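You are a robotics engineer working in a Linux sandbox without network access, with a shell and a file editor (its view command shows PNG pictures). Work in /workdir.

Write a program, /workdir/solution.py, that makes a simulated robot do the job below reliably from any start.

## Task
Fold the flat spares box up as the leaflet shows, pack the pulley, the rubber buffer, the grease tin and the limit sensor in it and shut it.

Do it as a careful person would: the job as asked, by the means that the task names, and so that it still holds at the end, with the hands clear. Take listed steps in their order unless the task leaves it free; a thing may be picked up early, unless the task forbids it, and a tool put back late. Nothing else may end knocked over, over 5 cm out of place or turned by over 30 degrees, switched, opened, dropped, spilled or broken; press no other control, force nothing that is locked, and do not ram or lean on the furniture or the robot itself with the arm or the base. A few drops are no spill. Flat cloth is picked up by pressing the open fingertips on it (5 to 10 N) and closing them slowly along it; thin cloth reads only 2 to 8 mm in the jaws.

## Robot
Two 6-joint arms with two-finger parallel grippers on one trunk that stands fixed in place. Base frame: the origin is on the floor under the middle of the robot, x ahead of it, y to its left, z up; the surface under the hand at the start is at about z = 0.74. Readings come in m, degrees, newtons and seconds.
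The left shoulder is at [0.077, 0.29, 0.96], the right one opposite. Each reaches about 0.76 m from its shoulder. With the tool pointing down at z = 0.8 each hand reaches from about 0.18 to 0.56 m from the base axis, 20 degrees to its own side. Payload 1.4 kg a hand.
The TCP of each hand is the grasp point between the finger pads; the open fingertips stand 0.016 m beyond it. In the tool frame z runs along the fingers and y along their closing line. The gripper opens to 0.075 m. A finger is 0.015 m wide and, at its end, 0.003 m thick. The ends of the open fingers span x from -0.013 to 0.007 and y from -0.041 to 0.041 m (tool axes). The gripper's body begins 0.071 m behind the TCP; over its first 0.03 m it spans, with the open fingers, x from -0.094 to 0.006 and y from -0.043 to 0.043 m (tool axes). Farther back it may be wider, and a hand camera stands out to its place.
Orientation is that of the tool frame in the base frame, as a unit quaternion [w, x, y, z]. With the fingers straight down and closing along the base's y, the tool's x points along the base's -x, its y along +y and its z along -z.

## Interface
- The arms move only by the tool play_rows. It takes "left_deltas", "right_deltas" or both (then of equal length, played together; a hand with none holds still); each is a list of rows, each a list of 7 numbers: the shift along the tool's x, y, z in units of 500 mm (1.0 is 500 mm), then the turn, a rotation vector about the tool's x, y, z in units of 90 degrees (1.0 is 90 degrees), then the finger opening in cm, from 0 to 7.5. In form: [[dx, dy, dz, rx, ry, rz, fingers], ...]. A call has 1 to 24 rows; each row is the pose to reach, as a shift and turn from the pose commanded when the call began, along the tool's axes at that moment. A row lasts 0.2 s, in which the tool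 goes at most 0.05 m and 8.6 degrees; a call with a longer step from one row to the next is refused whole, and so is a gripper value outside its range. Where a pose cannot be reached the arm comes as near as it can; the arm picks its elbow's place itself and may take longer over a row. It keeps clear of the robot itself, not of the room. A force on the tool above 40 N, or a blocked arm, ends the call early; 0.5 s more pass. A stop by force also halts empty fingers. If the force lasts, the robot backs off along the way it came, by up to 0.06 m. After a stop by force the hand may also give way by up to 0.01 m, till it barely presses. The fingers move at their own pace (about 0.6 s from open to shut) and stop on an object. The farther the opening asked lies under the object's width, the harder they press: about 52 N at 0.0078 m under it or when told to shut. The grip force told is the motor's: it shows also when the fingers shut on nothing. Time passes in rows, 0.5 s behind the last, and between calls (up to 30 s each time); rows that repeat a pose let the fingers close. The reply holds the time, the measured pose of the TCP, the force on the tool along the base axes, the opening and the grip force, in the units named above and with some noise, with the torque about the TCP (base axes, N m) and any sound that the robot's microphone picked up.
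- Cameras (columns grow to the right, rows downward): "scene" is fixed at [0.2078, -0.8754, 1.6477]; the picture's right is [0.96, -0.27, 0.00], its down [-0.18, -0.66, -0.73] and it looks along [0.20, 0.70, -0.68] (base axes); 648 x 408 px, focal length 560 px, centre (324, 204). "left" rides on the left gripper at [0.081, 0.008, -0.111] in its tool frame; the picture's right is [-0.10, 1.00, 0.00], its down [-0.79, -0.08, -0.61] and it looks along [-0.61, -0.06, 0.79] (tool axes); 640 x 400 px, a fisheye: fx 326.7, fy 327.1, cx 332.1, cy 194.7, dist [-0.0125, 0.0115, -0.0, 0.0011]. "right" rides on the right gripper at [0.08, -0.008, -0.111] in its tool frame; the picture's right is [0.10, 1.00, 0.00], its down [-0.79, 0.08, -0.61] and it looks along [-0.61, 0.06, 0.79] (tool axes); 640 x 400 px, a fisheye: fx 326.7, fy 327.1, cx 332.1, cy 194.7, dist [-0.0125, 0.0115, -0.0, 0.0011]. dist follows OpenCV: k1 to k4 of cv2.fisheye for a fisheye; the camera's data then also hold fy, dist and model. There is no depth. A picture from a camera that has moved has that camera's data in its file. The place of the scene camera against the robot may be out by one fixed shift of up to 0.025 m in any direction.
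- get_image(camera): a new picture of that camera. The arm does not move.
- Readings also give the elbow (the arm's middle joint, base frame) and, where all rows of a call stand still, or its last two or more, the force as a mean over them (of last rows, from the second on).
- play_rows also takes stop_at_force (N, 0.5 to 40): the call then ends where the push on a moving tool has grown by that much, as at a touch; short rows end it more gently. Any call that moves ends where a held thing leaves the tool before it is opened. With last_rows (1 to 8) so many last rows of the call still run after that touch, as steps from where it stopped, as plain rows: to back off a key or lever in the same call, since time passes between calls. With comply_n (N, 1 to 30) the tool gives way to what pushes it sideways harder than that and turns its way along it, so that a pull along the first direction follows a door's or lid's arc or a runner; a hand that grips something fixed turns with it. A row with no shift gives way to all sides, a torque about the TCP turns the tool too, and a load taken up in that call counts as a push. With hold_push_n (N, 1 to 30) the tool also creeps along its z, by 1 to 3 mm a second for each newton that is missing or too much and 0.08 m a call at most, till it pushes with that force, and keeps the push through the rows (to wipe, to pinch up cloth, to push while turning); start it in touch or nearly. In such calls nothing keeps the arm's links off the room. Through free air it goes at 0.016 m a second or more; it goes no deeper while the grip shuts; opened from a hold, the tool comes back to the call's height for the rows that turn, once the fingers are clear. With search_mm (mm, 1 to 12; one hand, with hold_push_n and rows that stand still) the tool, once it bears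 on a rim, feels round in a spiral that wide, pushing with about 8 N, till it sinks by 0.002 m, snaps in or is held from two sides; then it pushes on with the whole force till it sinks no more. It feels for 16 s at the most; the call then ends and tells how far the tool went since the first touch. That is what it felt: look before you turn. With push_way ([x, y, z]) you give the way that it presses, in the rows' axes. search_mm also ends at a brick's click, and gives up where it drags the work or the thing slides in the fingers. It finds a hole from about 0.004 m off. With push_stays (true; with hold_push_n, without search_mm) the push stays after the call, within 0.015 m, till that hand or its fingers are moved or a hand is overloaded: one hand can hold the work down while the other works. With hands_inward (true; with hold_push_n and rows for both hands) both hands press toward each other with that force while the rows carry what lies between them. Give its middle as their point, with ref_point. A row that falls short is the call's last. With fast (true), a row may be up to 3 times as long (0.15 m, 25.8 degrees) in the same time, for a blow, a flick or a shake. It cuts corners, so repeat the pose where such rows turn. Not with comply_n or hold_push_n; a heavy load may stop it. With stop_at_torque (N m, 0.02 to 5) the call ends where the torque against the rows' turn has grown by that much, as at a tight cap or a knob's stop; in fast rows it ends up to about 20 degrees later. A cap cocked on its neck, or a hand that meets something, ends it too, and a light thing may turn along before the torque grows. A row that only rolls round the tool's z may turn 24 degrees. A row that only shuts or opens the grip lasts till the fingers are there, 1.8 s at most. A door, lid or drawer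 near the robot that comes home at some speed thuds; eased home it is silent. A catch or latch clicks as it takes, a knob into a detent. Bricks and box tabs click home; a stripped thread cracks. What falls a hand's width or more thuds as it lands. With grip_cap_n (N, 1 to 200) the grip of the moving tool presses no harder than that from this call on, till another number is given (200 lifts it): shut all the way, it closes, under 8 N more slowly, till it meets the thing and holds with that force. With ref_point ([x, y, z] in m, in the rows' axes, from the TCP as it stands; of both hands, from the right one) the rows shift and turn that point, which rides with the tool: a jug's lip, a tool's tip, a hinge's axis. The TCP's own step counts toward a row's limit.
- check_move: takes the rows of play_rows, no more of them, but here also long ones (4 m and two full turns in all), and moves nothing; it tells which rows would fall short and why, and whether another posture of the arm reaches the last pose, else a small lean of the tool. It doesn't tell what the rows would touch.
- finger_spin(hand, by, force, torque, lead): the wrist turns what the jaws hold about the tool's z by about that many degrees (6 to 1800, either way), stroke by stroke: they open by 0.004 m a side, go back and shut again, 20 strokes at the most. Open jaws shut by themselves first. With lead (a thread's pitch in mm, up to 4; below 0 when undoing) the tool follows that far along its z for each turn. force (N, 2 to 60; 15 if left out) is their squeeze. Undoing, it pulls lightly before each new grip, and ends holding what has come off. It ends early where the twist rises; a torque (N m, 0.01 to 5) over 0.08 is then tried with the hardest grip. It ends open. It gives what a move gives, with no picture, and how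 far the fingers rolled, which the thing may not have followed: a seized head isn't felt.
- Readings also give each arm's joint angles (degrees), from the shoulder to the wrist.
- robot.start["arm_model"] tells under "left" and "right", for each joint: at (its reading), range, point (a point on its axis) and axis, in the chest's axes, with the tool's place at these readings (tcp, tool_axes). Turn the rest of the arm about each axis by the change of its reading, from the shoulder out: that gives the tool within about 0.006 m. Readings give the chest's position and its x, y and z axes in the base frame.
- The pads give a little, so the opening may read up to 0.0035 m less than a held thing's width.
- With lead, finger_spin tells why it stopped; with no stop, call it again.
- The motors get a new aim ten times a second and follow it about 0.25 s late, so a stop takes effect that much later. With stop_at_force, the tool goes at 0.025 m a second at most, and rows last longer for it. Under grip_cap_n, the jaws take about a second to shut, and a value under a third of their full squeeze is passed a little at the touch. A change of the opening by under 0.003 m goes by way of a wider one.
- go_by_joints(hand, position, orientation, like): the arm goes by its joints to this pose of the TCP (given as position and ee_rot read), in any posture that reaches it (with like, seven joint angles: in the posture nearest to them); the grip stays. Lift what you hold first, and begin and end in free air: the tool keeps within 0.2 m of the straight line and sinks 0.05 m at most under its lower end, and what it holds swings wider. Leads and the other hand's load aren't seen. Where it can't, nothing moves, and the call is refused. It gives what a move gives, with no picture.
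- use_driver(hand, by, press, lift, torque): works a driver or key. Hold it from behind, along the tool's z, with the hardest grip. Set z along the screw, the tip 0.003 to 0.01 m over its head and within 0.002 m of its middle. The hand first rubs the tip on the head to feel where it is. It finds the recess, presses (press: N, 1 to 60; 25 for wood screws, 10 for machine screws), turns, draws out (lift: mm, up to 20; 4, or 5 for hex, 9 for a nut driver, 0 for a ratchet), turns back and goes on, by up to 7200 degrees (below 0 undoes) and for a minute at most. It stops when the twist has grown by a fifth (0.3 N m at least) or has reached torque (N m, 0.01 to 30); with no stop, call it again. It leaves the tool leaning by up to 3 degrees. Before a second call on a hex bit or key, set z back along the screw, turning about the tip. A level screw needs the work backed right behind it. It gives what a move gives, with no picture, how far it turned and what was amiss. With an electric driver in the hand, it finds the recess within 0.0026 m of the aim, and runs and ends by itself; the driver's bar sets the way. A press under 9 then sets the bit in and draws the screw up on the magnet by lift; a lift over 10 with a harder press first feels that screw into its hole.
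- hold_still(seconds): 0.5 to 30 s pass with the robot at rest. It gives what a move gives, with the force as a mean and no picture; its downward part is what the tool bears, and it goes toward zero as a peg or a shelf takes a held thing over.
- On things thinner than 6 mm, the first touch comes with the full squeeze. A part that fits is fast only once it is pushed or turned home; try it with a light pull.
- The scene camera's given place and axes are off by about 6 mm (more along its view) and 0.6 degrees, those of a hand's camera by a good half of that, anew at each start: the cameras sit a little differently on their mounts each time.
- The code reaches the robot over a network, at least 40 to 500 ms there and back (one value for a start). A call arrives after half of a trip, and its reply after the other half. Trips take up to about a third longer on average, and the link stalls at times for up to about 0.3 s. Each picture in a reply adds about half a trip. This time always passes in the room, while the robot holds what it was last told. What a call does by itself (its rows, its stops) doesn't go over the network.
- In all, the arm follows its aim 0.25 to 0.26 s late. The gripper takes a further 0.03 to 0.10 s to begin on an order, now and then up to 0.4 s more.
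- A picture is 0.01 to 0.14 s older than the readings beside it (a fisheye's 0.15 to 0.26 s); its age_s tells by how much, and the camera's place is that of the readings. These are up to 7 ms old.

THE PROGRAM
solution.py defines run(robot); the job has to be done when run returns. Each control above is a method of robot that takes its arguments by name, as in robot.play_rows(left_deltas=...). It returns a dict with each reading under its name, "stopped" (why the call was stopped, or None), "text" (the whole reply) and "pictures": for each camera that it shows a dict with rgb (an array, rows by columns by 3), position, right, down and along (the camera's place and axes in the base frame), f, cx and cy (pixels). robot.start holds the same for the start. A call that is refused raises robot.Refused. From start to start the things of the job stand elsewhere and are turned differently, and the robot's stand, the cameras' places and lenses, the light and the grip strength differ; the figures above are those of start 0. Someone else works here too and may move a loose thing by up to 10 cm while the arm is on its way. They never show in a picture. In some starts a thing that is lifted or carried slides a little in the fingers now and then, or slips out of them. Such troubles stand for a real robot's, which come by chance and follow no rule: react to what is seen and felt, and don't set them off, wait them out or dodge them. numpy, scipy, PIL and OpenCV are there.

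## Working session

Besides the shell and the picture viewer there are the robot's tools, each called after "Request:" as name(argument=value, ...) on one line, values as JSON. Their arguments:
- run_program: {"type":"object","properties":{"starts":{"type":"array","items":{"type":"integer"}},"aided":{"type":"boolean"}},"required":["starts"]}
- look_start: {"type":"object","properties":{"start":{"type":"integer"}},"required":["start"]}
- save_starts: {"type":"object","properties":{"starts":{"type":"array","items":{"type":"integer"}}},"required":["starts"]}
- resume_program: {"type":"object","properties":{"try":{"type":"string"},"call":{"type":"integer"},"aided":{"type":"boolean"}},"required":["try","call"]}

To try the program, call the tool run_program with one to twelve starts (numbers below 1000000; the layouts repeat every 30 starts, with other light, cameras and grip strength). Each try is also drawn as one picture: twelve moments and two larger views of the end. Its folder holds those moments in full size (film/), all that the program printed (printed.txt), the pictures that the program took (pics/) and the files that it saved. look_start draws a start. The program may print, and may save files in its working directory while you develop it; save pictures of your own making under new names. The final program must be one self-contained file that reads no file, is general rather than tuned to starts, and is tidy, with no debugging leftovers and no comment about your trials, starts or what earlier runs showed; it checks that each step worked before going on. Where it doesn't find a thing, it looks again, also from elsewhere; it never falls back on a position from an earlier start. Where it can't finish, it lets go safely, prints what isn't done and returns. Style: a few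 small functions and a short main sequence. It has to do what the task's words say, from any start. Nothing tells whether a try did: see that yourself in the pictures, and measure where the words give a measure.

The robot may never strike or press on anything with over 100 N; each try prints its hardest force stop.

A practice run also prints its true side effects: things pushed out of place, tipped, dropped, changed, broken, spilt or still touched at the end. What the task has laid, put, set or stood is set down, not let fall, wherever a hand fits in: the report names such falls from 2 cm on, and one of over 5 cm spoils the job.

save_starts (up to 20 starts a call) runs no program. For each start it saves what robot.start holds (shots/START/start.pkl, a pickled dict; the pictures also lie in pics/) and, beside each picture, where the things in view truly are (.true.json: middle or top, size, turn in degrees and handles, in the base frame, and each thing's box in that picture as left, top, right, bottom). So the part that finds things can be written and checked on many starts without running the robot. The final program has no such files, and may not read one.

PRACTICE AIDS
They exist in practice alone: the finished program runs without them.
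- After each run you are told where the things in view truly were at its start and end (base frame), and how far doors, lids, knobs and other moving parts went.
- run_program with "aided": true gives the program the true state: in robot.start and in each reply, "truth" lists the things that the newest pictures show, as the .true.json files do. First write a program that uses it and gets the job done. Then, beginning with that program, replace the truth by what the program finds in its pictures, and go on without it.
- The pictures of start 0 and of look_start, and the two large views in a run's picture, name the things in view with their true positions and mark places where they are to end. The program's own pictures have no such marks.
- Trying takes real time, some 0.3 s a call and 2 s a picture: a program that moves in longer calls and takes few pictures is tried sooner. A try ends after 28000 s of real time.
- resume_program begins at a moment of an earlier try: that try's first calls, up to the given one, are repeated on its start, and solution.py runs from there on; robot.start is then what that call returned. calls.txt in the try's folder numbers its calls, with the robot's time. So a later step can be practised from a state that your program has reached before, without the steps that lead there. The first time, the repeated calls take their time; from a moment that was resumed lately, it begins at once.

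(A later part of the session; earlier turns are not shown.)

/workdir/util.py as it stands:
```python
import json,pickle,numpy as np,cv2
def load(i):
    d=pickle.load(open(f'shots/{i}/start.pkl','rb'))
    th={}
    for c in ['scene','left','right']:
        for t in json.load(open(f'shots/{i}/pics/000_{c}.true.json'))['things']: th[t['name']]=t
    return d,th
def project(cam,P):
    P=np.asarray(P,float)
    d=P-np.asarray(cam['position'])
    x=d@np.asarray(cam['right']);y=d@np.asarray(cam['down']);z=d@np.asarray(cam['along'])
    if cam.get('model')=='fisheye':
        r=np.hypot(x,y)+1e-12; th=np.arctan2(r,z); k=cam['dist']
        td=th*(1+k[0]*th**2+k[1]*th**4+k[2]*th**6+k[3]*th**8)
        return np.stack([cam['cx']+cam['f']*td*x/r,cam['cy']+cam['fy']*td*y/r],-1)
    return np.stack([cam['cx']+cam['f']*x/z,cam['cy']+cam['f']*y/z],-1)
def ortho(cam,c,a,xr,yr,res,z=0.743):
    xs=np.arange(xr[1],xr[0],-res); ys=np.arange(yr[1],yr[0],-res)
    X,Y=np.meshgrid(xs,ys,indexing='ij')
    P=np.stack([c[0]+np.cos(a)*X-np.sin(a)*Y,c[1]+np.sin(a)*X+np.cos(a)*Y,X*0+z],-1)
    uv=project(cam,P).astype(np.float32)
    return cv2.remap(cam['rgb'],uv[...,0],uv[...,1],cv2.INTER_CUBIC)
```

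View /workdir/runs/003_start0/film.png

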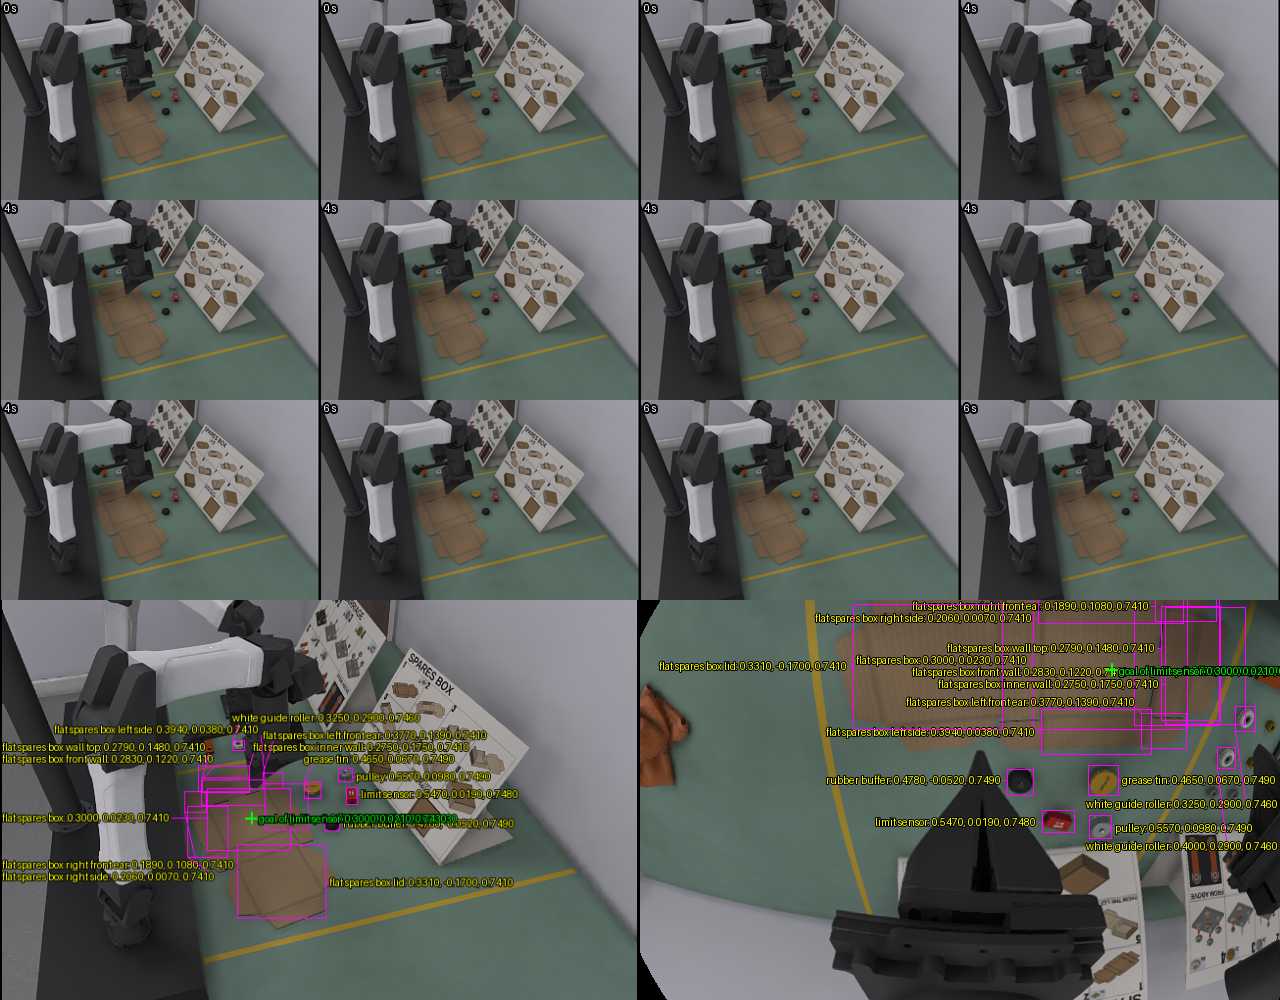

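```bash
cd /workdir; cat > lib.py <<'E'
import numpy as np, pickle, time, cv2
from scipy.spatial.transform import Rotation as Rot
np.set_printoptions(precision=4,suppress=True,linewidth=200)
HANDS=('left','right')
def pose(p=(0,0,0),R=None):
    T=np.eye(4); T[:3,3]=p
    if R is not None: T[:3,:3]=R
    return T
def rv(v): return Rot.from_rotvec(v).as_matrix()
def rx(a): return rv([np.radians(a),0,0])
def ry(a): return rv([0,np.radians(a),0])
def rz(a): return rv([0,0,np.radians(a)])
def logR(R): return Rot.from_matrix(R).as_rotvec()
inv=np.linalg.inv
DOWN=np.diag([-1.,1,-1])
def read(r,h):
    w,x,y,z=r[h+'_ee_rot']
    return pose(r[h+'_position'],Rot.from_quat([x,y,z,w]).as_matrix())
def lean(az,tilt,yaw):
    "tool pointing down, its body (-x) towards yaw, the tip then tilted towards azimuth az"
    a=np.radians(az)
    return rv(np.radians(tilt)*np.array([np.sin(a),-np.cos(a),0]))@rz(yaw)@DOWN
def between(A,B,s):
    return pose(A[:3,3]+(B[:3,3]-A[:3,3])*s,A[:3,:3]@rv(s*logR(A[:3,:3].T@B[:3,:3])))
class Chain:
    def __init__(s,m):
        k=[0,1,3,4,5,6]
        s.at=np.radians(m['at'])[k]; s.rng=np.radians(m['range'])[k]
        s.pt=np.array(m['point'])[k]+[0,0,.96]; s.ax=np.array(m['axis'])[k]
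        s.ax/=np.linalg.norm(s.ax,axis=1)[:,None]
        U,_,V=np.linalg.svd(np.array(m['tool_axes']).T)
        s.T0=pose(np.array(m['tcp'])+[0,0,.96],U@V)
    def fk(s,q,full=False):
        T=np.eye(4); P=[];A=[]
        Rs=Rot.from_rotvec(s.ax*(q-s.at)[:,None]).as_matrix()
        for i in range(6):
            P.append(T[:3,:3]@s.pt[i]+T[:3,3]); A.append(T[:3,:3]@s.ax[i])
            T=T@pose(s.pt[i]-Rs[i]@s.pt[i],Rs[i])
        T=T@s.T0
        if not full: return T
        P=np.array(P);A=np.array(A)
        return T,np.vstack([np.cross(A,T[:3,3]-P).T,A.T]),P
    def ik(s,T,q=None):
        q=s.at.copy() if q is None else q.copy()
        for it in range(60):
            F,J,_=s.fk(q,True)
            e=np.r_[T[:3,3]-F[:3,3],.2*logR(T[:3,:3]@F[:3,:3].T)]
            if np.linalg.norm(e)<1e-5: break
            J=J*np.array([1,1,1,.2,.2,.2])[:,None]
            d=np.linalg.solve(J.T@J+1e-4*np.eye(6),J.T@e)
            d*=min(1,.4/np.abs(d).max())
            q=np.clip(q+d,s.rng[:,0],s.rng[:,1])
        return q,np.linalg.norm(e)
def joints(r,h): return np.radians(r[h+'_joint angles'])[[0,1,3,4,5,6]]
class Rig:
    def __init__(s,robot):
        s.robot=robot; s.r=robot.start
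        s.cmd={h:read(s.r,h) for h in HANDS}
        s.grip={h:s.r[h+'_grip_width']*100 for h in HANDS}
        s.log=[]; s.shots=[]
    def at(s,h): return read(s.r,h)
    def play(s,paths,grips={},**kw):
        "paths: hand -> list of poses, one a row"
        n=max(len(p) for p in paths.values())
        s.grip.update(grips)
        for i in range(0,n,24):
            args={}
            for h,p in paths.items():
                p=list(p)+[p[-1]]*(n-len(p)); rows=[]
                for T in p[i:i+24]:
                    D=inv(s.cmd[h])@T
                    rows.append([*map(float,D[:3,3]/.5),*map(float,logR(D[:3,:3])/(np.pi/2)),float(np.clip(s.grip[h],0,7.5))])
                args[h+'_deltas']=rows; s.cmd[h]=T
            s.r=s.robot.play_rows(**args,**kw)
            s.log.append((dict(s.cmd),{k:v for k,v in s.r.items() if k not in('pictures','truth')}))
            if s.r['stopped']: print('STOP',s.r['stopped']); break
        return s.r
    def line(s,A,B,step=.04,deg=8):
        n=int(np.ceil(max(np.linalg.norm(A[:3,3]-B[:3,3])/step,np.degrees(np.linalg.norm(logR(A[:3,:3].T@B[:3,:3])))/deg,1e-6)))
        return [between(A,B,(i+1)/n) for i in range(n)]
    def go(s,step=.04,hold=0,grips={},kw={},**goals):
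        paths={}
        for h,g in goals.items():
            g=g if isinstance(g,list) else [g]; A=s.cmd[h]; p=[]
            for B in g: p+=s.line(A,B,step); A=B
            paths[h]=p+[p[-1]]*hold
        return s.play(paths,grips,**kw)
    def shot(s,c):
        r=s.robot.get_image(camera=c)
        s.shots.append(dict(name=c,cam=r['pictures'][c],truth=r.get('truth'),r={k:v for k,v in s.r.items() if k not in('pictures','truth')},cmd=dict(s.cmd)))
        return r
    def err(s,h):
        A=s.at(h);C=s.cmd[h]
        return np.round(np.r_[(A[:3,3]-C[:3,3])*1000,np.degrees(logR(A[:3,:3]@C[:3,:3].T))],1)
    def save(s): pickle.dump(dict(log=s.log,shots=s.shots,start={k:v for k,v in s.robot.start.items()}),open('log.pkl','wb'))
def box_truth(r):
    th={t['name']:t for t in r['truth']}
    b=th['flat spares box']
    return pose([*b['centre'][:2],.74],rz(b['yaw']+180))
E
cat > solution.py <<'E'
import sys; sys.path.insert(0,'/workdir')
from lib import *
def run(robot):
    g=Rig(robot); B=box_truth(robot.start)
    home=dict(g.cmd)
    ch={h:Chain(robot.start['arm_model'][h]) for h in HANDS}
    def visit(h,T,shots):
        q,e=ch[h].ik(T)
        if e>1e-3: print('no ik',h,T[:3,3],np.degrees(q)); return
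        g.go(hold=2,**{h:T}); e1=g.err(h); g.r=robot.hold_still(seconds=0.5)
        print(h,T[:3,3],e1,g.err(h),g.r[h+'_joint angles'],g.r[h+'_force'])
        for c in shots: g.shot(c)
    g.go(right=pose([.25,-.36,.95],DOWN))
    for p,az,t,yaw in [((0.03,.10,.12),0,0,0),((0.03,.0,.10),0,0,0),((0.03,-.08,.10),-60,20,-30),((0,.14,.06),-90,20,-60),((0.08,.05,.05),0,20,0),((-.05,.05,.05),0,0,-90),((0.,.05,.08),-90,35,0),((0.0,.05,.08),-90,30,60),((-.1,.05,.05),180,20,0)]:
        visit('left',B@pose(p,lean(az,t,yaw)),['left'])
    g.go(left=pose([.25,.33,.95],DOWN))
    for p,az,t,yaw in [((0.03,-.20,.12),0,0,0),((0.03,-.1,.10),0,0,0),((0.03,0.0,.10),60,20,30),((0,-.24,.06),90,20,60),((0.06,-.15,.05),0,20,0),((-.05,-.15,.05),0,0,90),((0.,-.1,.08),90,35,0),((0.0,-.1,.08),90,30,-60),((-.1,-.15,.05),180,20,0)]:
        visit('right',B@pose(p,lean(az,t,yaw)),['right'])
    # look at the left gripper with the right camera
    g.go(right=pose([.33,-.17,.88],lean(90,55,90)))
    visit('left',pose([.33,.02,.88],DOWN),['right'])
    g.go(left=g.cmd['left'],grips={'left':0},hold=3); g.shot('right')
    visit('left',pose([.33,.05,.88],lean(0,0,-90)),['right'])
    visit('left',pose([.33,.05,.88],lean(0,0,60)),['right'])
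    g.save()
E
```

```text
(no output)
```

Request:
run_program(starts=[0], aided=true)

```text
start 0: the program ran to its end; ended at 101 s after 68 calls; force stops 0; side effects: none; picture: runs/004_start0/film.png
truly, at the start (base frame, m): flat spares box middle [0.3, 0.023, 0.741], turned -171.0 degrees; pulley middle [0.557, 0.098, 0.749], turned -125.0 degrees; flat spares box inside top [0.3, 0.021, 0.743], turned -171.0 degrees; rubber buffer middle [0.478, -0.052, 0.749], turned 93.0 degrees; grease tin middle [0.465, 0.067, 0.749], turned 170.0 degrees; limit sensor middle [0.547, 0.019, 0.748], turned -104.0 degrees; flat spares box lid middle [0.331, -0.17, 0.741], turned to 0.0 degrees (shut 90.0, open 0.0); flat spares box back wall middle [0.316, -0.076, 0.741], turned to -0.0 degrees (shut 90.0, open 0.0); flat spares box right lid wing middle [0.248, -0.187, 0.741], turned to 0.0 degrees (shut 90.0, open 0.0); flat spares box front wall middle [0.283, 0.122, 0.741], turned to -0.0 degrees (shut 90.0, open 0.0); flat spares box wall top middle [0.279, 0.148, 0.741], turned to -0.0 degrees (shut 90.0, open 0.0); flat spares box inner wall middle [0.275, 0.175, 0.741], turned to 0.0 degrees (shut 90.0, open 0.0); flat spares box right back ear middle [0.222, -0.091, 0.741], turned to 0.0 degrees (shut 90.0, open 0.0); flat spares box left front ear middle [0.377, 0.139, 0.741], turned to -0.0 degrees (shut 90.0, open 0.0); flat spares box left lid wing middle [0.416, -0.159, 0.741], turned to 0.0 degrees (shut 90.0, open 0.0); flat spares box left back ear middle [0.41, -0.06, 0.741], turned to 0.0 degrees (shut 90.0, open 0.0)
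truly, at the end (base frame, m): flat spares box middle [0.3, 0.023, 0.741], turned -171.0 degrees; pulley middle [0.557, 0.098, 0.749], turned -125.0 degrees; flat spares box inside top [0.3, 0.021, 0.743], turned -171.0 degrees; rubber buffer middle [0.478, -0.052, 0.749], turned 93.0 degrees; grease tin middle [0.465, 0.067, 0.749], turned 170.0 degrees; limit sensor middle [0.547, 0.019, 0.748], turned -104.0 degrees; flat spares box lid middle [0.331, -0.17, 0.741], turned to 0.0 degrees (shut 90.0, open 0.0); flat spares box left side middle [0.394, 0.038, 0.741], turned to -0.0 degrees (shut 90.0, open 0.0); flat spares box front wall middle [0.283, 0.122, 0.741], turned to -0.0 degrees (shut 90.0, open 0.0); flat spares box right lid wing middle [0.248, -0.187, 0.741], turned to 0.0 degrees (shut 90.0, open 0.0); flat spares box left lid wing middle [0.416, -0.159, 0.741], turned to 0.0 degrees (shut 90.0, open 0.0); flat spares box lid flap middle [0.346, -0.259, 0.741], turned to 0.0 degrees (shut 90.0, open 0.0); flat spares box left front ear middle [0.377, 0.139, 0.741], turned to -0.0 degrees (shut 90.0, open 0.0); flat spares box back wall middle [0.316, -0.076, 0.741], turned to -0.0 degrees (shut 90.0, open 0.0); flat spares box wall top middle [0.279, 0.148, 0.741], turned to -0.0 degrees (shut 90.0, open 0.0); flat spares box right side middle [0.206, 0.007, 0.741], turned to -0.0 degrees (shut 90.0, open 0.0)
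truly, parts that move: flat spares box lid turns from 90 (shut) to 0 (open) degrees: 0 at the start, 0 to 0 on the way, 0 at the end; flat spares box back wall turns from 90 (shut) to 0 (open) degrees: -0 at the start, -0 to -0 on the way, -0 at the end; flat spares box right lid wing turns from 90 (shut) to 0 (open) degrees: 0 at the start, 0 to 0 on the way, 0 at the end; flat spares box front wall turns from 90 (shut) to 0 (open) degrees: -0 at the start, -0 to -0 on the way, -0 at the end; flat spares box wall top turns from 90 (shut) to 0 (open) degrees: -0 at the start, -0 to -0 on the way, -0 at the end; flat spares box inner wall turns from 90 (shut) to 0 (open) degrees: 0 at the start, 0 to 0 on the way, 0 at the end; flat spares box right back ear turns from 90 (shut) to 0 (open) degrees: 0 at the start, 0 to 0 on the way, 0 at the end; flat spares box left front ear turns from 90 (shut) to 0 (open) degrees: -0 at the start, -0 to -0 on the way, -0 at the end
 0.0, 112.4, 22.9, 103.3, 42.7] [-3.3, 4.5, 1.2]
left [0.2428 0.0646 0.79  ] [ 1.7 -0.1 -0.1 -0.1 -0.5  0.7] [ 1.7 -0.1 -0.1 -0.1 -0.5  0.5] [55.6, 28.1, 0.0, 115.9, 35.8, 90.3, -24.9] [0.5, -0.7, -0.5]
left [0.2922 0.0724 0.82  ] [-1.7  2.6 -3.   1.   0.2 -0.4] [-1.6  2.5 -2.9  1.   0.2 -0.4] [26.0, 16.6, 0.0, 135.6, 6.8, 62.6, 39.7] [1.4, -0.9, -2.9]
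left [0.2922 0.0724 0.82  ] [ 1.1 -1.6  0.  -0.4 -0.3 -0.7] [ 1.1 -1.6  0.  -0.4 -0.3 -0.7] [24.9, 14.6, 0.0, 141.9, 5.6, 65.0, 97.1] [2.5, 1.1, -3.5]
left [0.1934 0.0567 0.79  ] [ 0.7 -3.3  0.6 -0.6  0.1  0.7] [ 0.7 -3.3  0.6 -0.5  0.1  0.5] [44.7, 32.6, 0.0, 116.3, 42.8, 73.4, 52.5] [-4.7, 3.4, 1.4]
right [ 0.3609 -0.1698  0.86  ] [-0.3 -1.1  0.4  0.1  0.2  0.2] [-0.2 -1.1  0.4  0.1  0.2  0.2] [21.5, 26.4, 0.0, 99.7, 54.1, 89.9, 12.3] [-5.9, -1.9, 0.4]
right [ 0.3453 -0.0711  0.84  ] [ 1.  -0.3  0.9  0.2  0.1  0.2] [ 1.2 -0.3  0.8  0.2  0.1  0.2] [35.5, 35.1, 0.0, 90.8, 54.1, 89.8, 26.3] [-6.3, -3.2, 0.8]
right [0.3296 0.0277 0.84  ] [-0.7 -1.5 -2.3 -0.9  0.2 -0.6] [-0.7 -1.5 -2.2 -0.9  0.2 -0.6] [46.8, 32.2, 0.0, 96.3, 33.6, 83.1, 9.6] [2.8, 3.6, -2.4]
right [ 0.3375 -0.214   0.8   ] [-0.1 -0.5  0.5 -0.4 -0.2 -0.4] [-0.1 -0.5  0.5 -0.2 -0.2 -0.5] [12.9, 21.0, 0.0, 122.9, 34.4, 70.4, -55.5] [5.3, 0.5, -2.6]
right [ 0.3827 -0.1158  0.79  ] [-3.1 -1.   0.4  0.2  0.3  0.6] [-1.7 -0.7  0.9  0.1  0.1  0.4] [30.6, 26.8, 0.0, 117.3, 17.2, 96.9, 20.0] [-4.6, -2.9, 2.5]
right [ 0.2741 -0.133   0.79  ] [ 0.9 -0.2 -0.8 -0.1 -0.2 -0.6] [ 0.9 -0.2 -0.7 -0.1 -0.2 -0.5] [45.3, 21.2, 0.0, 127.0, 31.7, 90.2, -53.2] [1.7, 1.2, -2.3]
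right [ 0.3156 -0.0758  0.82  ] [-1.3 -3.2 -2.9 -0.8 -0.   0.4] [-1.4 -3.1 -2.7 -0.7 -0.   0.4] [23.5, 27.2, 0.0, 118.1, 25.5, 56.9, 16.9] [4.7, 1.7, -2.0]
right [ 0.3156 -0.0758  0.82  ] [-1.3  0.3 -0.2  0.4  0.2  0.6] [-1.3  0.3 -0.2  0.4  0.2  0.6] [20.9, 25.4, 0.0, 124.4, 23.8, 60.1, 73.1] [5.6, 1.8, -2.8]
right [ 0.2247 -0.1408  0.79  ] [ 2.   2.2 -0.1  0.5 -0.2 -0.8] [ 1.9  2.1 -0.2  0.5 -0.2 -0.7] [33.5, 32.6, 0.0, 116.9, 48.3, 81.3, 23.8] [-0.8, -0.6, 2.2]
left [0.33 0.02 0.88] [ 1.1 -0.9  2.2 -0.8 -0.1 -0.6] [ 1.1 -0.9  2.3 -0.7 -0.1 -0.6] [41.6, 35.5, 0.0, 80.3, 63.7, 89.5, 41.0] [-6.4, 5.4, 0.0]
left [0.33 0.05 0.88] [-1.9  1.6 -1.2  0.3  0.6  0.8] [-1.9  1.5 -1.1  0.3  0.6  0.7] [47.3, 31.1, 0.0, 88.1, 61.3, 89.7, -42.0] [3.3, -4.6, -1.0]
left [0.33 0.05 0.88] [-1.8  0.2 -1.1  0.2  0.4 -0.5] [-1.5  0.1 -0.9  0.2  0.4 -0.5] [36.0, 23.1, 0.0, 100.0, 57.3, 89.8, 95.5] [-1.2, 1.5, -1.7]
```

```bash
cd /workdir; cat > mont.py <<'E'
import sys,glob,cv2,numpy as np
# mont.py run cols scale [pattern ...]
run=glob.glob(f'runs/{int(sys.argv[1]):03d}_*')[0]; cols=int(sys.argv[2]); sc=float(sys.argv[3])
fs=[f for f in sorted(glob.glob(run+'/pics/*.png')) if '/000_' not in f]
if len(sys.argv)>4:
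    sel=[]
    for a in sys.argv[4:]:
        if ':' in a: sel+=fs[slice(*[int(x) if x else None for x in a.split(':')])]
        else: sel.append(fs[int(a)])
    fs=sel
ims=[]
for f in fs:
    im=cv2.imread(f)[:400,:640]
    im=(255*(im/255.)**.75).astype(np.uint8)
    im=cv2.resize(im,None,fx=sc,fy=sc,interpolation=cv2.INTER_AREA if sc<1 else cv2.INTER_CUBIC)
    cv2.putText(im,f.split('/')[-1][:-4],(3,14),0,.5,(0,255,255),1); ims.append(im)
while len(ims)%cols: ims.append(ims[0]*0)
cv2.imwrite('v/a.png',np.vstack([np.hstack(ims[i:i+cols]) for i in range(0,len(ims),cols)]))
E
python3 mont.py 4 2 1.4 -4:; cp v/a.png v/b.png; python3 mont.py 4 4 0.6 :16
```

```text
(no output)
```

View /workdir/v/a.png

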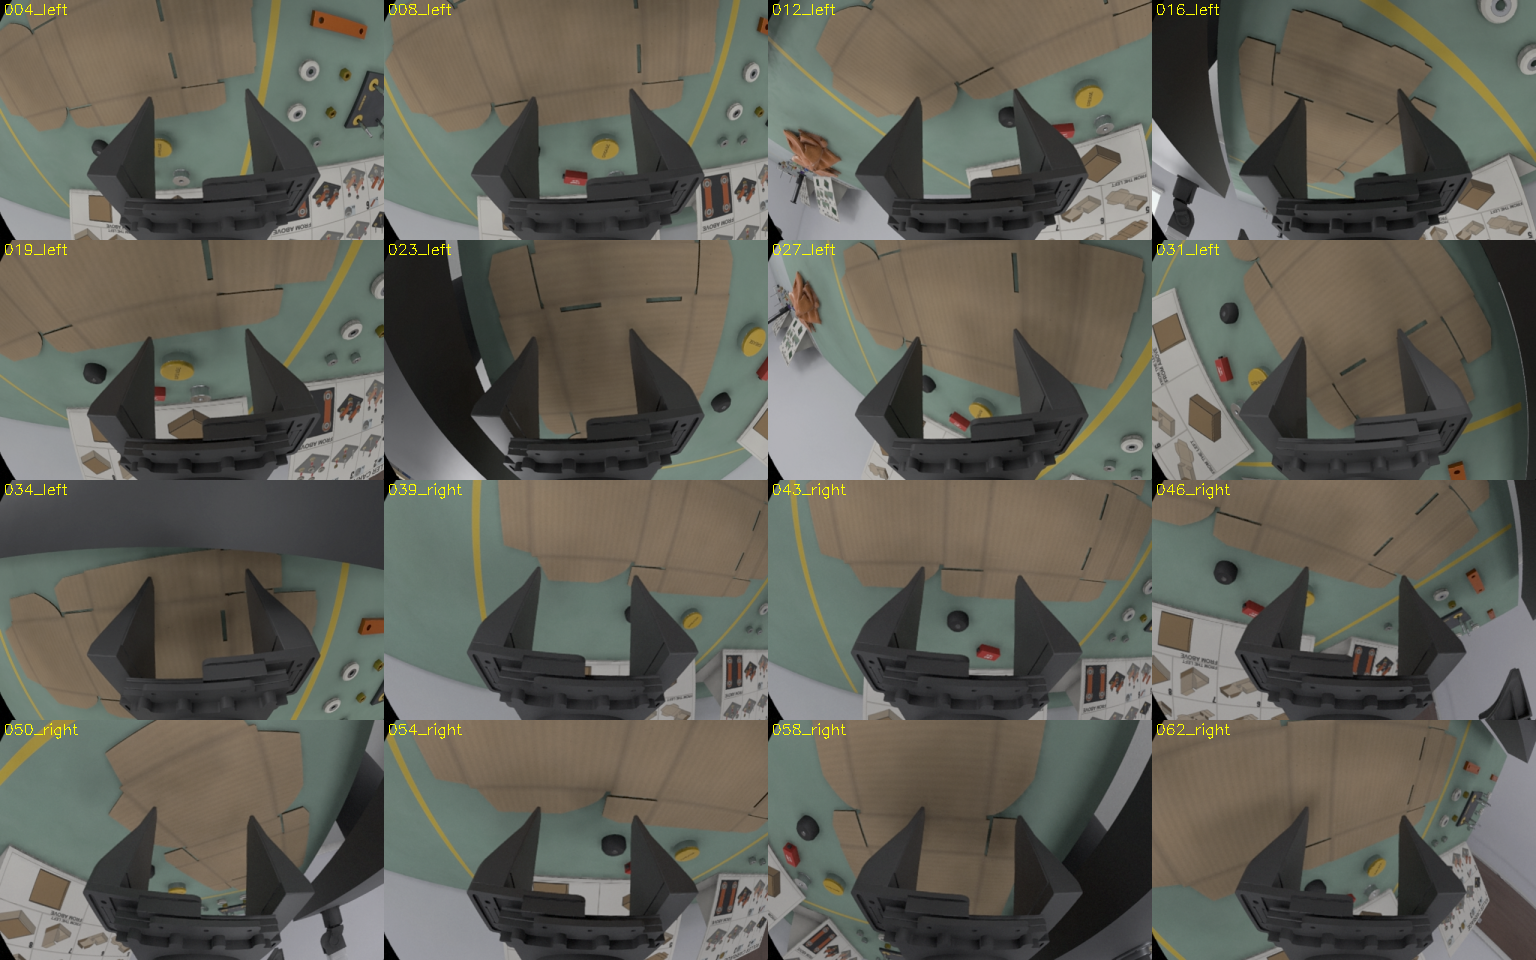

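View /workdir/v/b.png

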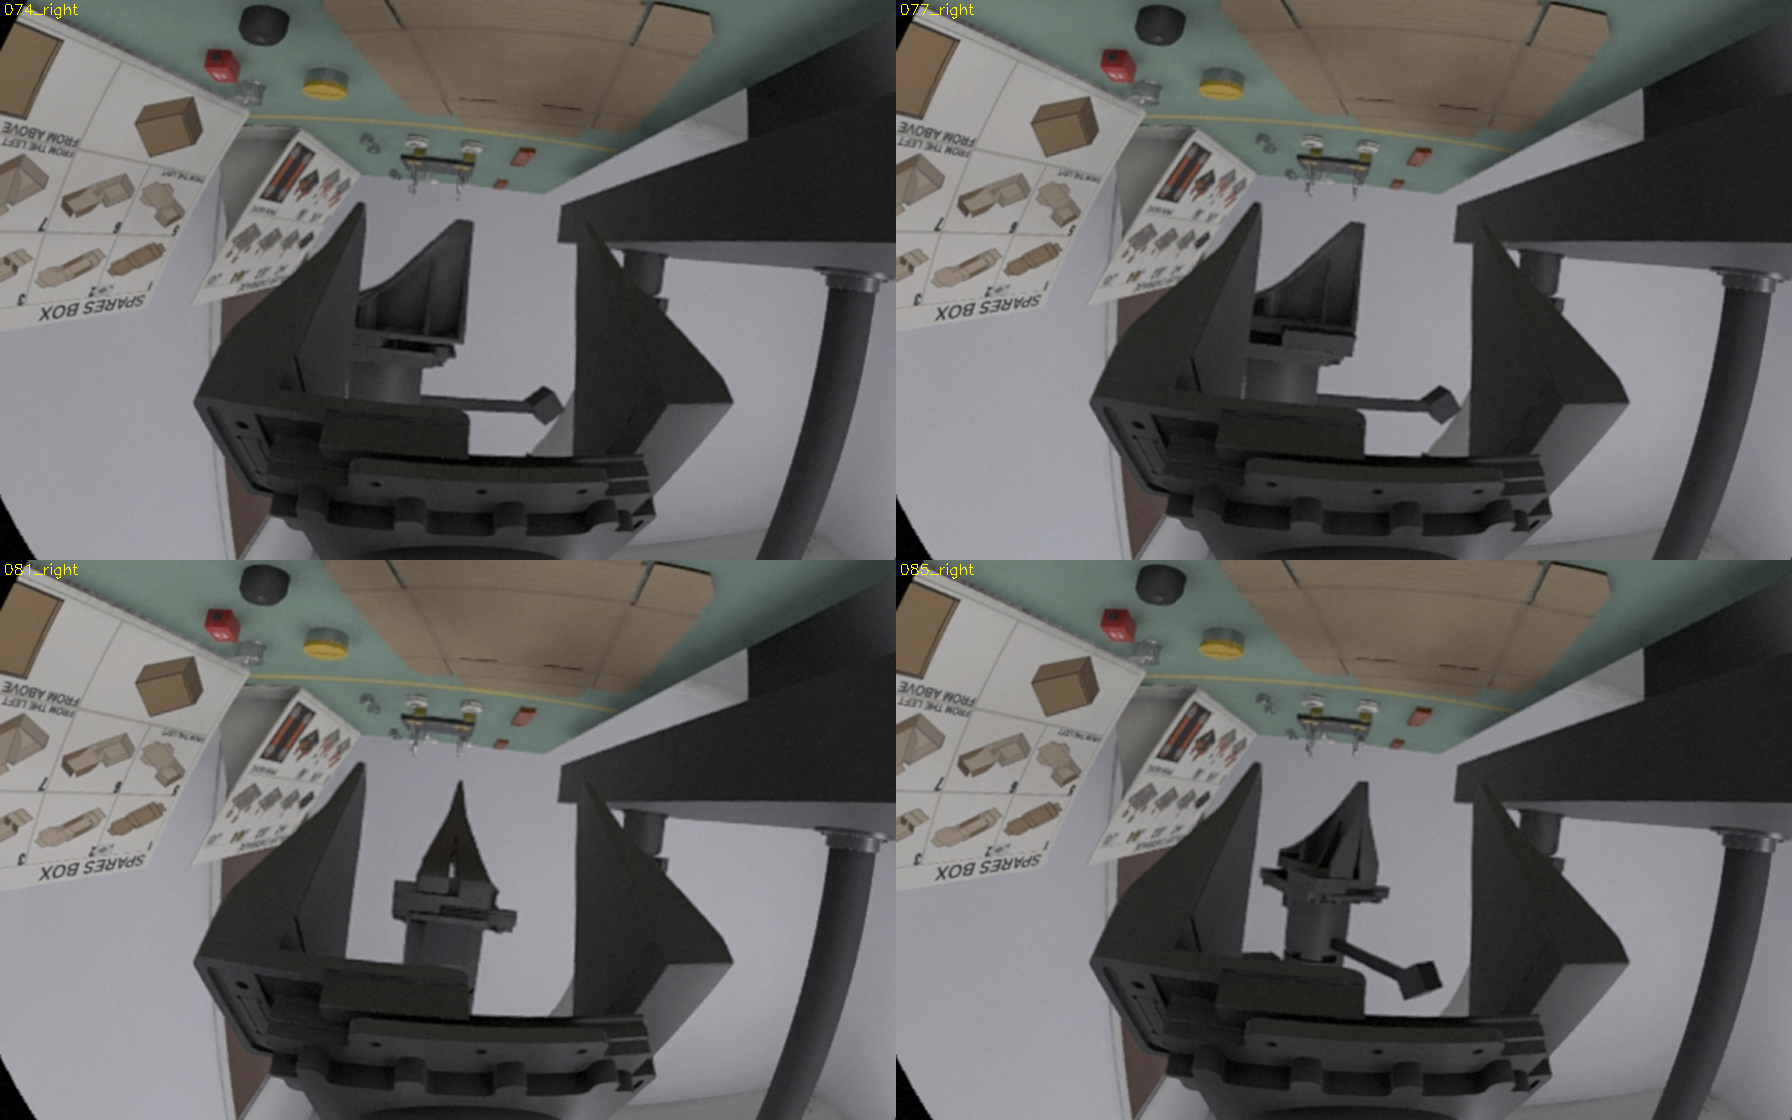

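```bash
cd /workdir; cat > fit0.py <<'E'
from util import *
from lib import *
from scipy.optimize import least_squares
from scipy.ndimage import map_coordinates,gaussian_filter
half=np.array([(0,.1770),(.021,.1770),(.022,.1795),(.055,.1795),(.056,.1770),(.0665,.1770),(.0665,.1236),(.0725,.1236),(.0725,.135),(.1075,.135),(.1175,.115),(.1175,.0732),(.1187,.0732),(.1187,-.0732),(.1175,-.0732),(.1175,-.108),(.1075,-.127),(.074,-.127),(.0665,-.130),(.080,-.139),(.106,-.174),(.106,-.245),(.0675,-.260),(.0675,-.2666),(.063,-.2666),(.052,-.3046),(0,-.3046)])
def samples(half,step=.003):
    poly=np.vstack([half,(half*[-1,1])[::-1]])
    P=[];N=[];I=[]
    for i,(a,b) in enumerate(zip(poly,np.roll(poly,-1,0))):
        L=np.linalg.norm(b-a)
        if L<.012: continue
        d=(b-a)/L
        for s in np.arange(.004,L-.004,step): P.append(a+d*s);N.append([-d[1],d[0]]);I.append(i)
    return np.array(P),np.array(N),np.array(I)
def campose(c): return pose(c['position'],np.array([c['right'],c['down'],c['along']]).T)
def withpose(c,T): return dict(c,position=T[:3,3],right=T[:3,0],down=T[:3,1],along=T[:3,2])
def fit(cam,B,half):
    "returns the camera's pose in the box frame"
    C=inv(B)@campose(cam); U,_,V=np.linalg.svd(C[:3,:3]); C[:3,:3]=U@V
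    f=gaussian_filter(cam['rgb'].astype(float),(.7,.7,0)); chroma=(f[...,0]-f[...,1])/(f[...,0]+f[...,1]+10); lum=f.mean(2)
    P,N,I=samples(half)
    for reach in (30,20,10,5,3,3):
        face=((C[:2,3]-P)*N).sum(1)>0
        X=np.c_[P,np.where(face,0.,.0025)]
        c=withpose(cam,C); u=project(c,X); tg=project(c,X+np.c_[N[:,1],-N[:,0],0*N[:,0]]*1e-3)-u; o=project(c,X+np.c_[N,0*N[:,0]]*1e-3)-u
        n=np.c_[-tg[:,1],tg[:,0]]; n/=np.linalg.norm(n,axis=1)[:,None]; n*=np.sign((n*o).sum(1))[:,None]
        s=np.arange(-reach-3,reach+3.01,.5); pts=u[:,None]+n[:,None]*s[None,:,None]
        pr=map_coordinates(chroma,[pts[...,1],pts[...,0]],order=1,cval=np.nan)
        g=pr[:,:-4]-pr[:,4:]; g=np.nan_to_num(g)
        good=(pr[:,4:-8+4][:,:0].shape)
        ins=np.roll(pr,5,1)[:,2:-2]; out=np.roll(pr,-5,1)[:,2:-2]
        g[~((ins>.05)&(out<-.04))]=0; g[:,:4]=0; g[:,-4:]=0
        k=g.argmax(1); ok=g.max(1)>.04
        r=np.arange(len(k)); k=np.clip(k,1,g.shape[1]-2); a,b,cc=g[r,k-1],g[r,k],g[r,k+1]
        d=s[2:-2][k]+.5*np.clip(.5*(a-cc)/(a-2*b+cc-1e-9),-1,1)
        tgt=u+n*d[:,None]
        def res(x):
            T=C@pose(x[:3],rv(x[3:]))
            return np.r_[((project(withpose(cam,T),X[ok])-tgt[ok])*n[ok]).sum(1),x[:3]/.02,x[3:]/.1]
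        sol=least_squares(res,np.zeros(6),loss='cauchy',f_scale=max(reach/5,.7),x_scale=[.01]*3+[.05]*3); x=sol.x
        C=C@pose(x[:3],rv(x[3:]))
    e=sol.fun[:-6]
    return C,ok.sum(),np.median(abs(e)),(I[ok],-e/(n*o).sum(1)[ok])
if __name__=='__main__':
    import sys
    L=pickle.load(open('runs/004_start0/log.pkl','rb')); B=box_truth(L['start'])
    tiles=[]
    for sh in L['shots'][:18]:
        cam=sh['cam']; C,n,e,_=fit(cam,B,half)
        Ttrue=B@C@inv(campose(cam))@read(sh['r'],sh['name']); Tr=read(sh['r'],sh['name'])
        print(sh['name'],n,round(e,2),np.round((Ttrue[:3,3]-Tr[:3,3])*1000,1),np.round(np.degrees(logR(Ttrue[:3,:3]@Tr[:3,:3].T)),1),np.round(np.degrees(logR(Tr[:3,:3].T@Ttrue[:3,:3])),1))
        im=ortho(withpose(cam,C),(0,0),0,(-.13,.13),(-.32,.19),.0003,z=.0025).astype(float)
        im[im.mean(2)<62]=np.nan
        tiles.append(im/np.nanmedian(im[(im[...,0]>im[...,1]*1.1)])*130)
    im=np.nan_to_num(np.nanmedian(tiles,0)).clip(0,255).astype(np.uint8)
    for sx in(1,-1):
        for p in half: cv2.circle(im,(int((.19-p[1])/.0003+.5),int((.13-sx*p[0])/.0003+.5)),2,(255,0,0),-1)
    cv2.imwrite('v/a.png',im[...,::-1])
E
python3 fit0.py 2>&1 | grep -v Warn
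```

```text
  im=np.nan_to_num(np.nanmedian(tiles,0)).clip(0,255).astype(np.uint8)
left 223 0.38 [-3.4  3.8  5.5] [ 1.7  0.5 -2.7] [-1.8  0.2  2.7]
left 246 0.26 [-2.9  2.9  3.9] [ 2.4  0.  -2.4] [-2.4 -0.3  2.4]
left 221 0.3 [-2.2  6.1 -1.9] [ 3.6 -0.7 -1.7] [-3.   1.   2.5]
left 276 0.3 [ 2.2 10.1  0.5] [ 1.4 -0.3 -2.4] [-0.4  1.4  2.4]
left 137 0.64 [  5.5  25.7 -20.5] [ -1.3 -14.  -11.5] [  7.1 -13.5   9.9]
left 138 0.31 [9.  9.7 3.1] [ 2.   0.3 -2.6] [-0.   2.   2.6]
left 264 0.25 [-1.4  8.  -2.9] [ 1.8 -0.4 -2.3] [-1.8  0.8  2.3]
left 162 0.35 [-2.1  5.4 -0.7] [ 1.9 -0.4 -2.3] [-1.4 -1.2  2.3]
left 268 0.33 [4.1 7.7 2.8] [ 1.1 -0.2 -2.7] [-1.9 -0.3  2.2]
right 187 0.3 [-3.5 -2.9  3.8] [ 2.  -2.4 -1.3] [-1.6 -2.7  1.2]
right 215 0.28 [-4.3  1.   5.7] [ 1.4 -1.5 -1.7] [-1.2 -1.8  1.7]
right 182 0.28 [-5.5 -2.1  4.9] [ 1.  -1.4 -2.1] [ 0.7 -2.1  1.7]
right 299 0.27 [ 1.  -5.   5.8] [ 1.7 -1.9 -1.6] [ 1.5 -2.5  0.8]
right 158 0.25 [-5.1 -2.4  6.3] [ 1.9 -1.3 -1. ] [-1.2 -1.6  1.5]
right 137 0.24 [-7.4 -3.3 -3.8] [ 3.  -5.1 -1.2] [ 5.5 -2.2  1.3]
right 140 0.22 [  6.9 -15.7 -10.5] [ 3.1 -4.1  0.6] [-2.4 -3.5 -3. ]
right 195 0.24 [-3.7 -3.5  8.3] [ 1.1 -0.5 -1.2] [-1.5  0.3  0.7]
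right 267 0.26 [0.8 1.  3.3] [ 1.5 -1.8 -2.1] [-1.9 -2.   1.5]
```

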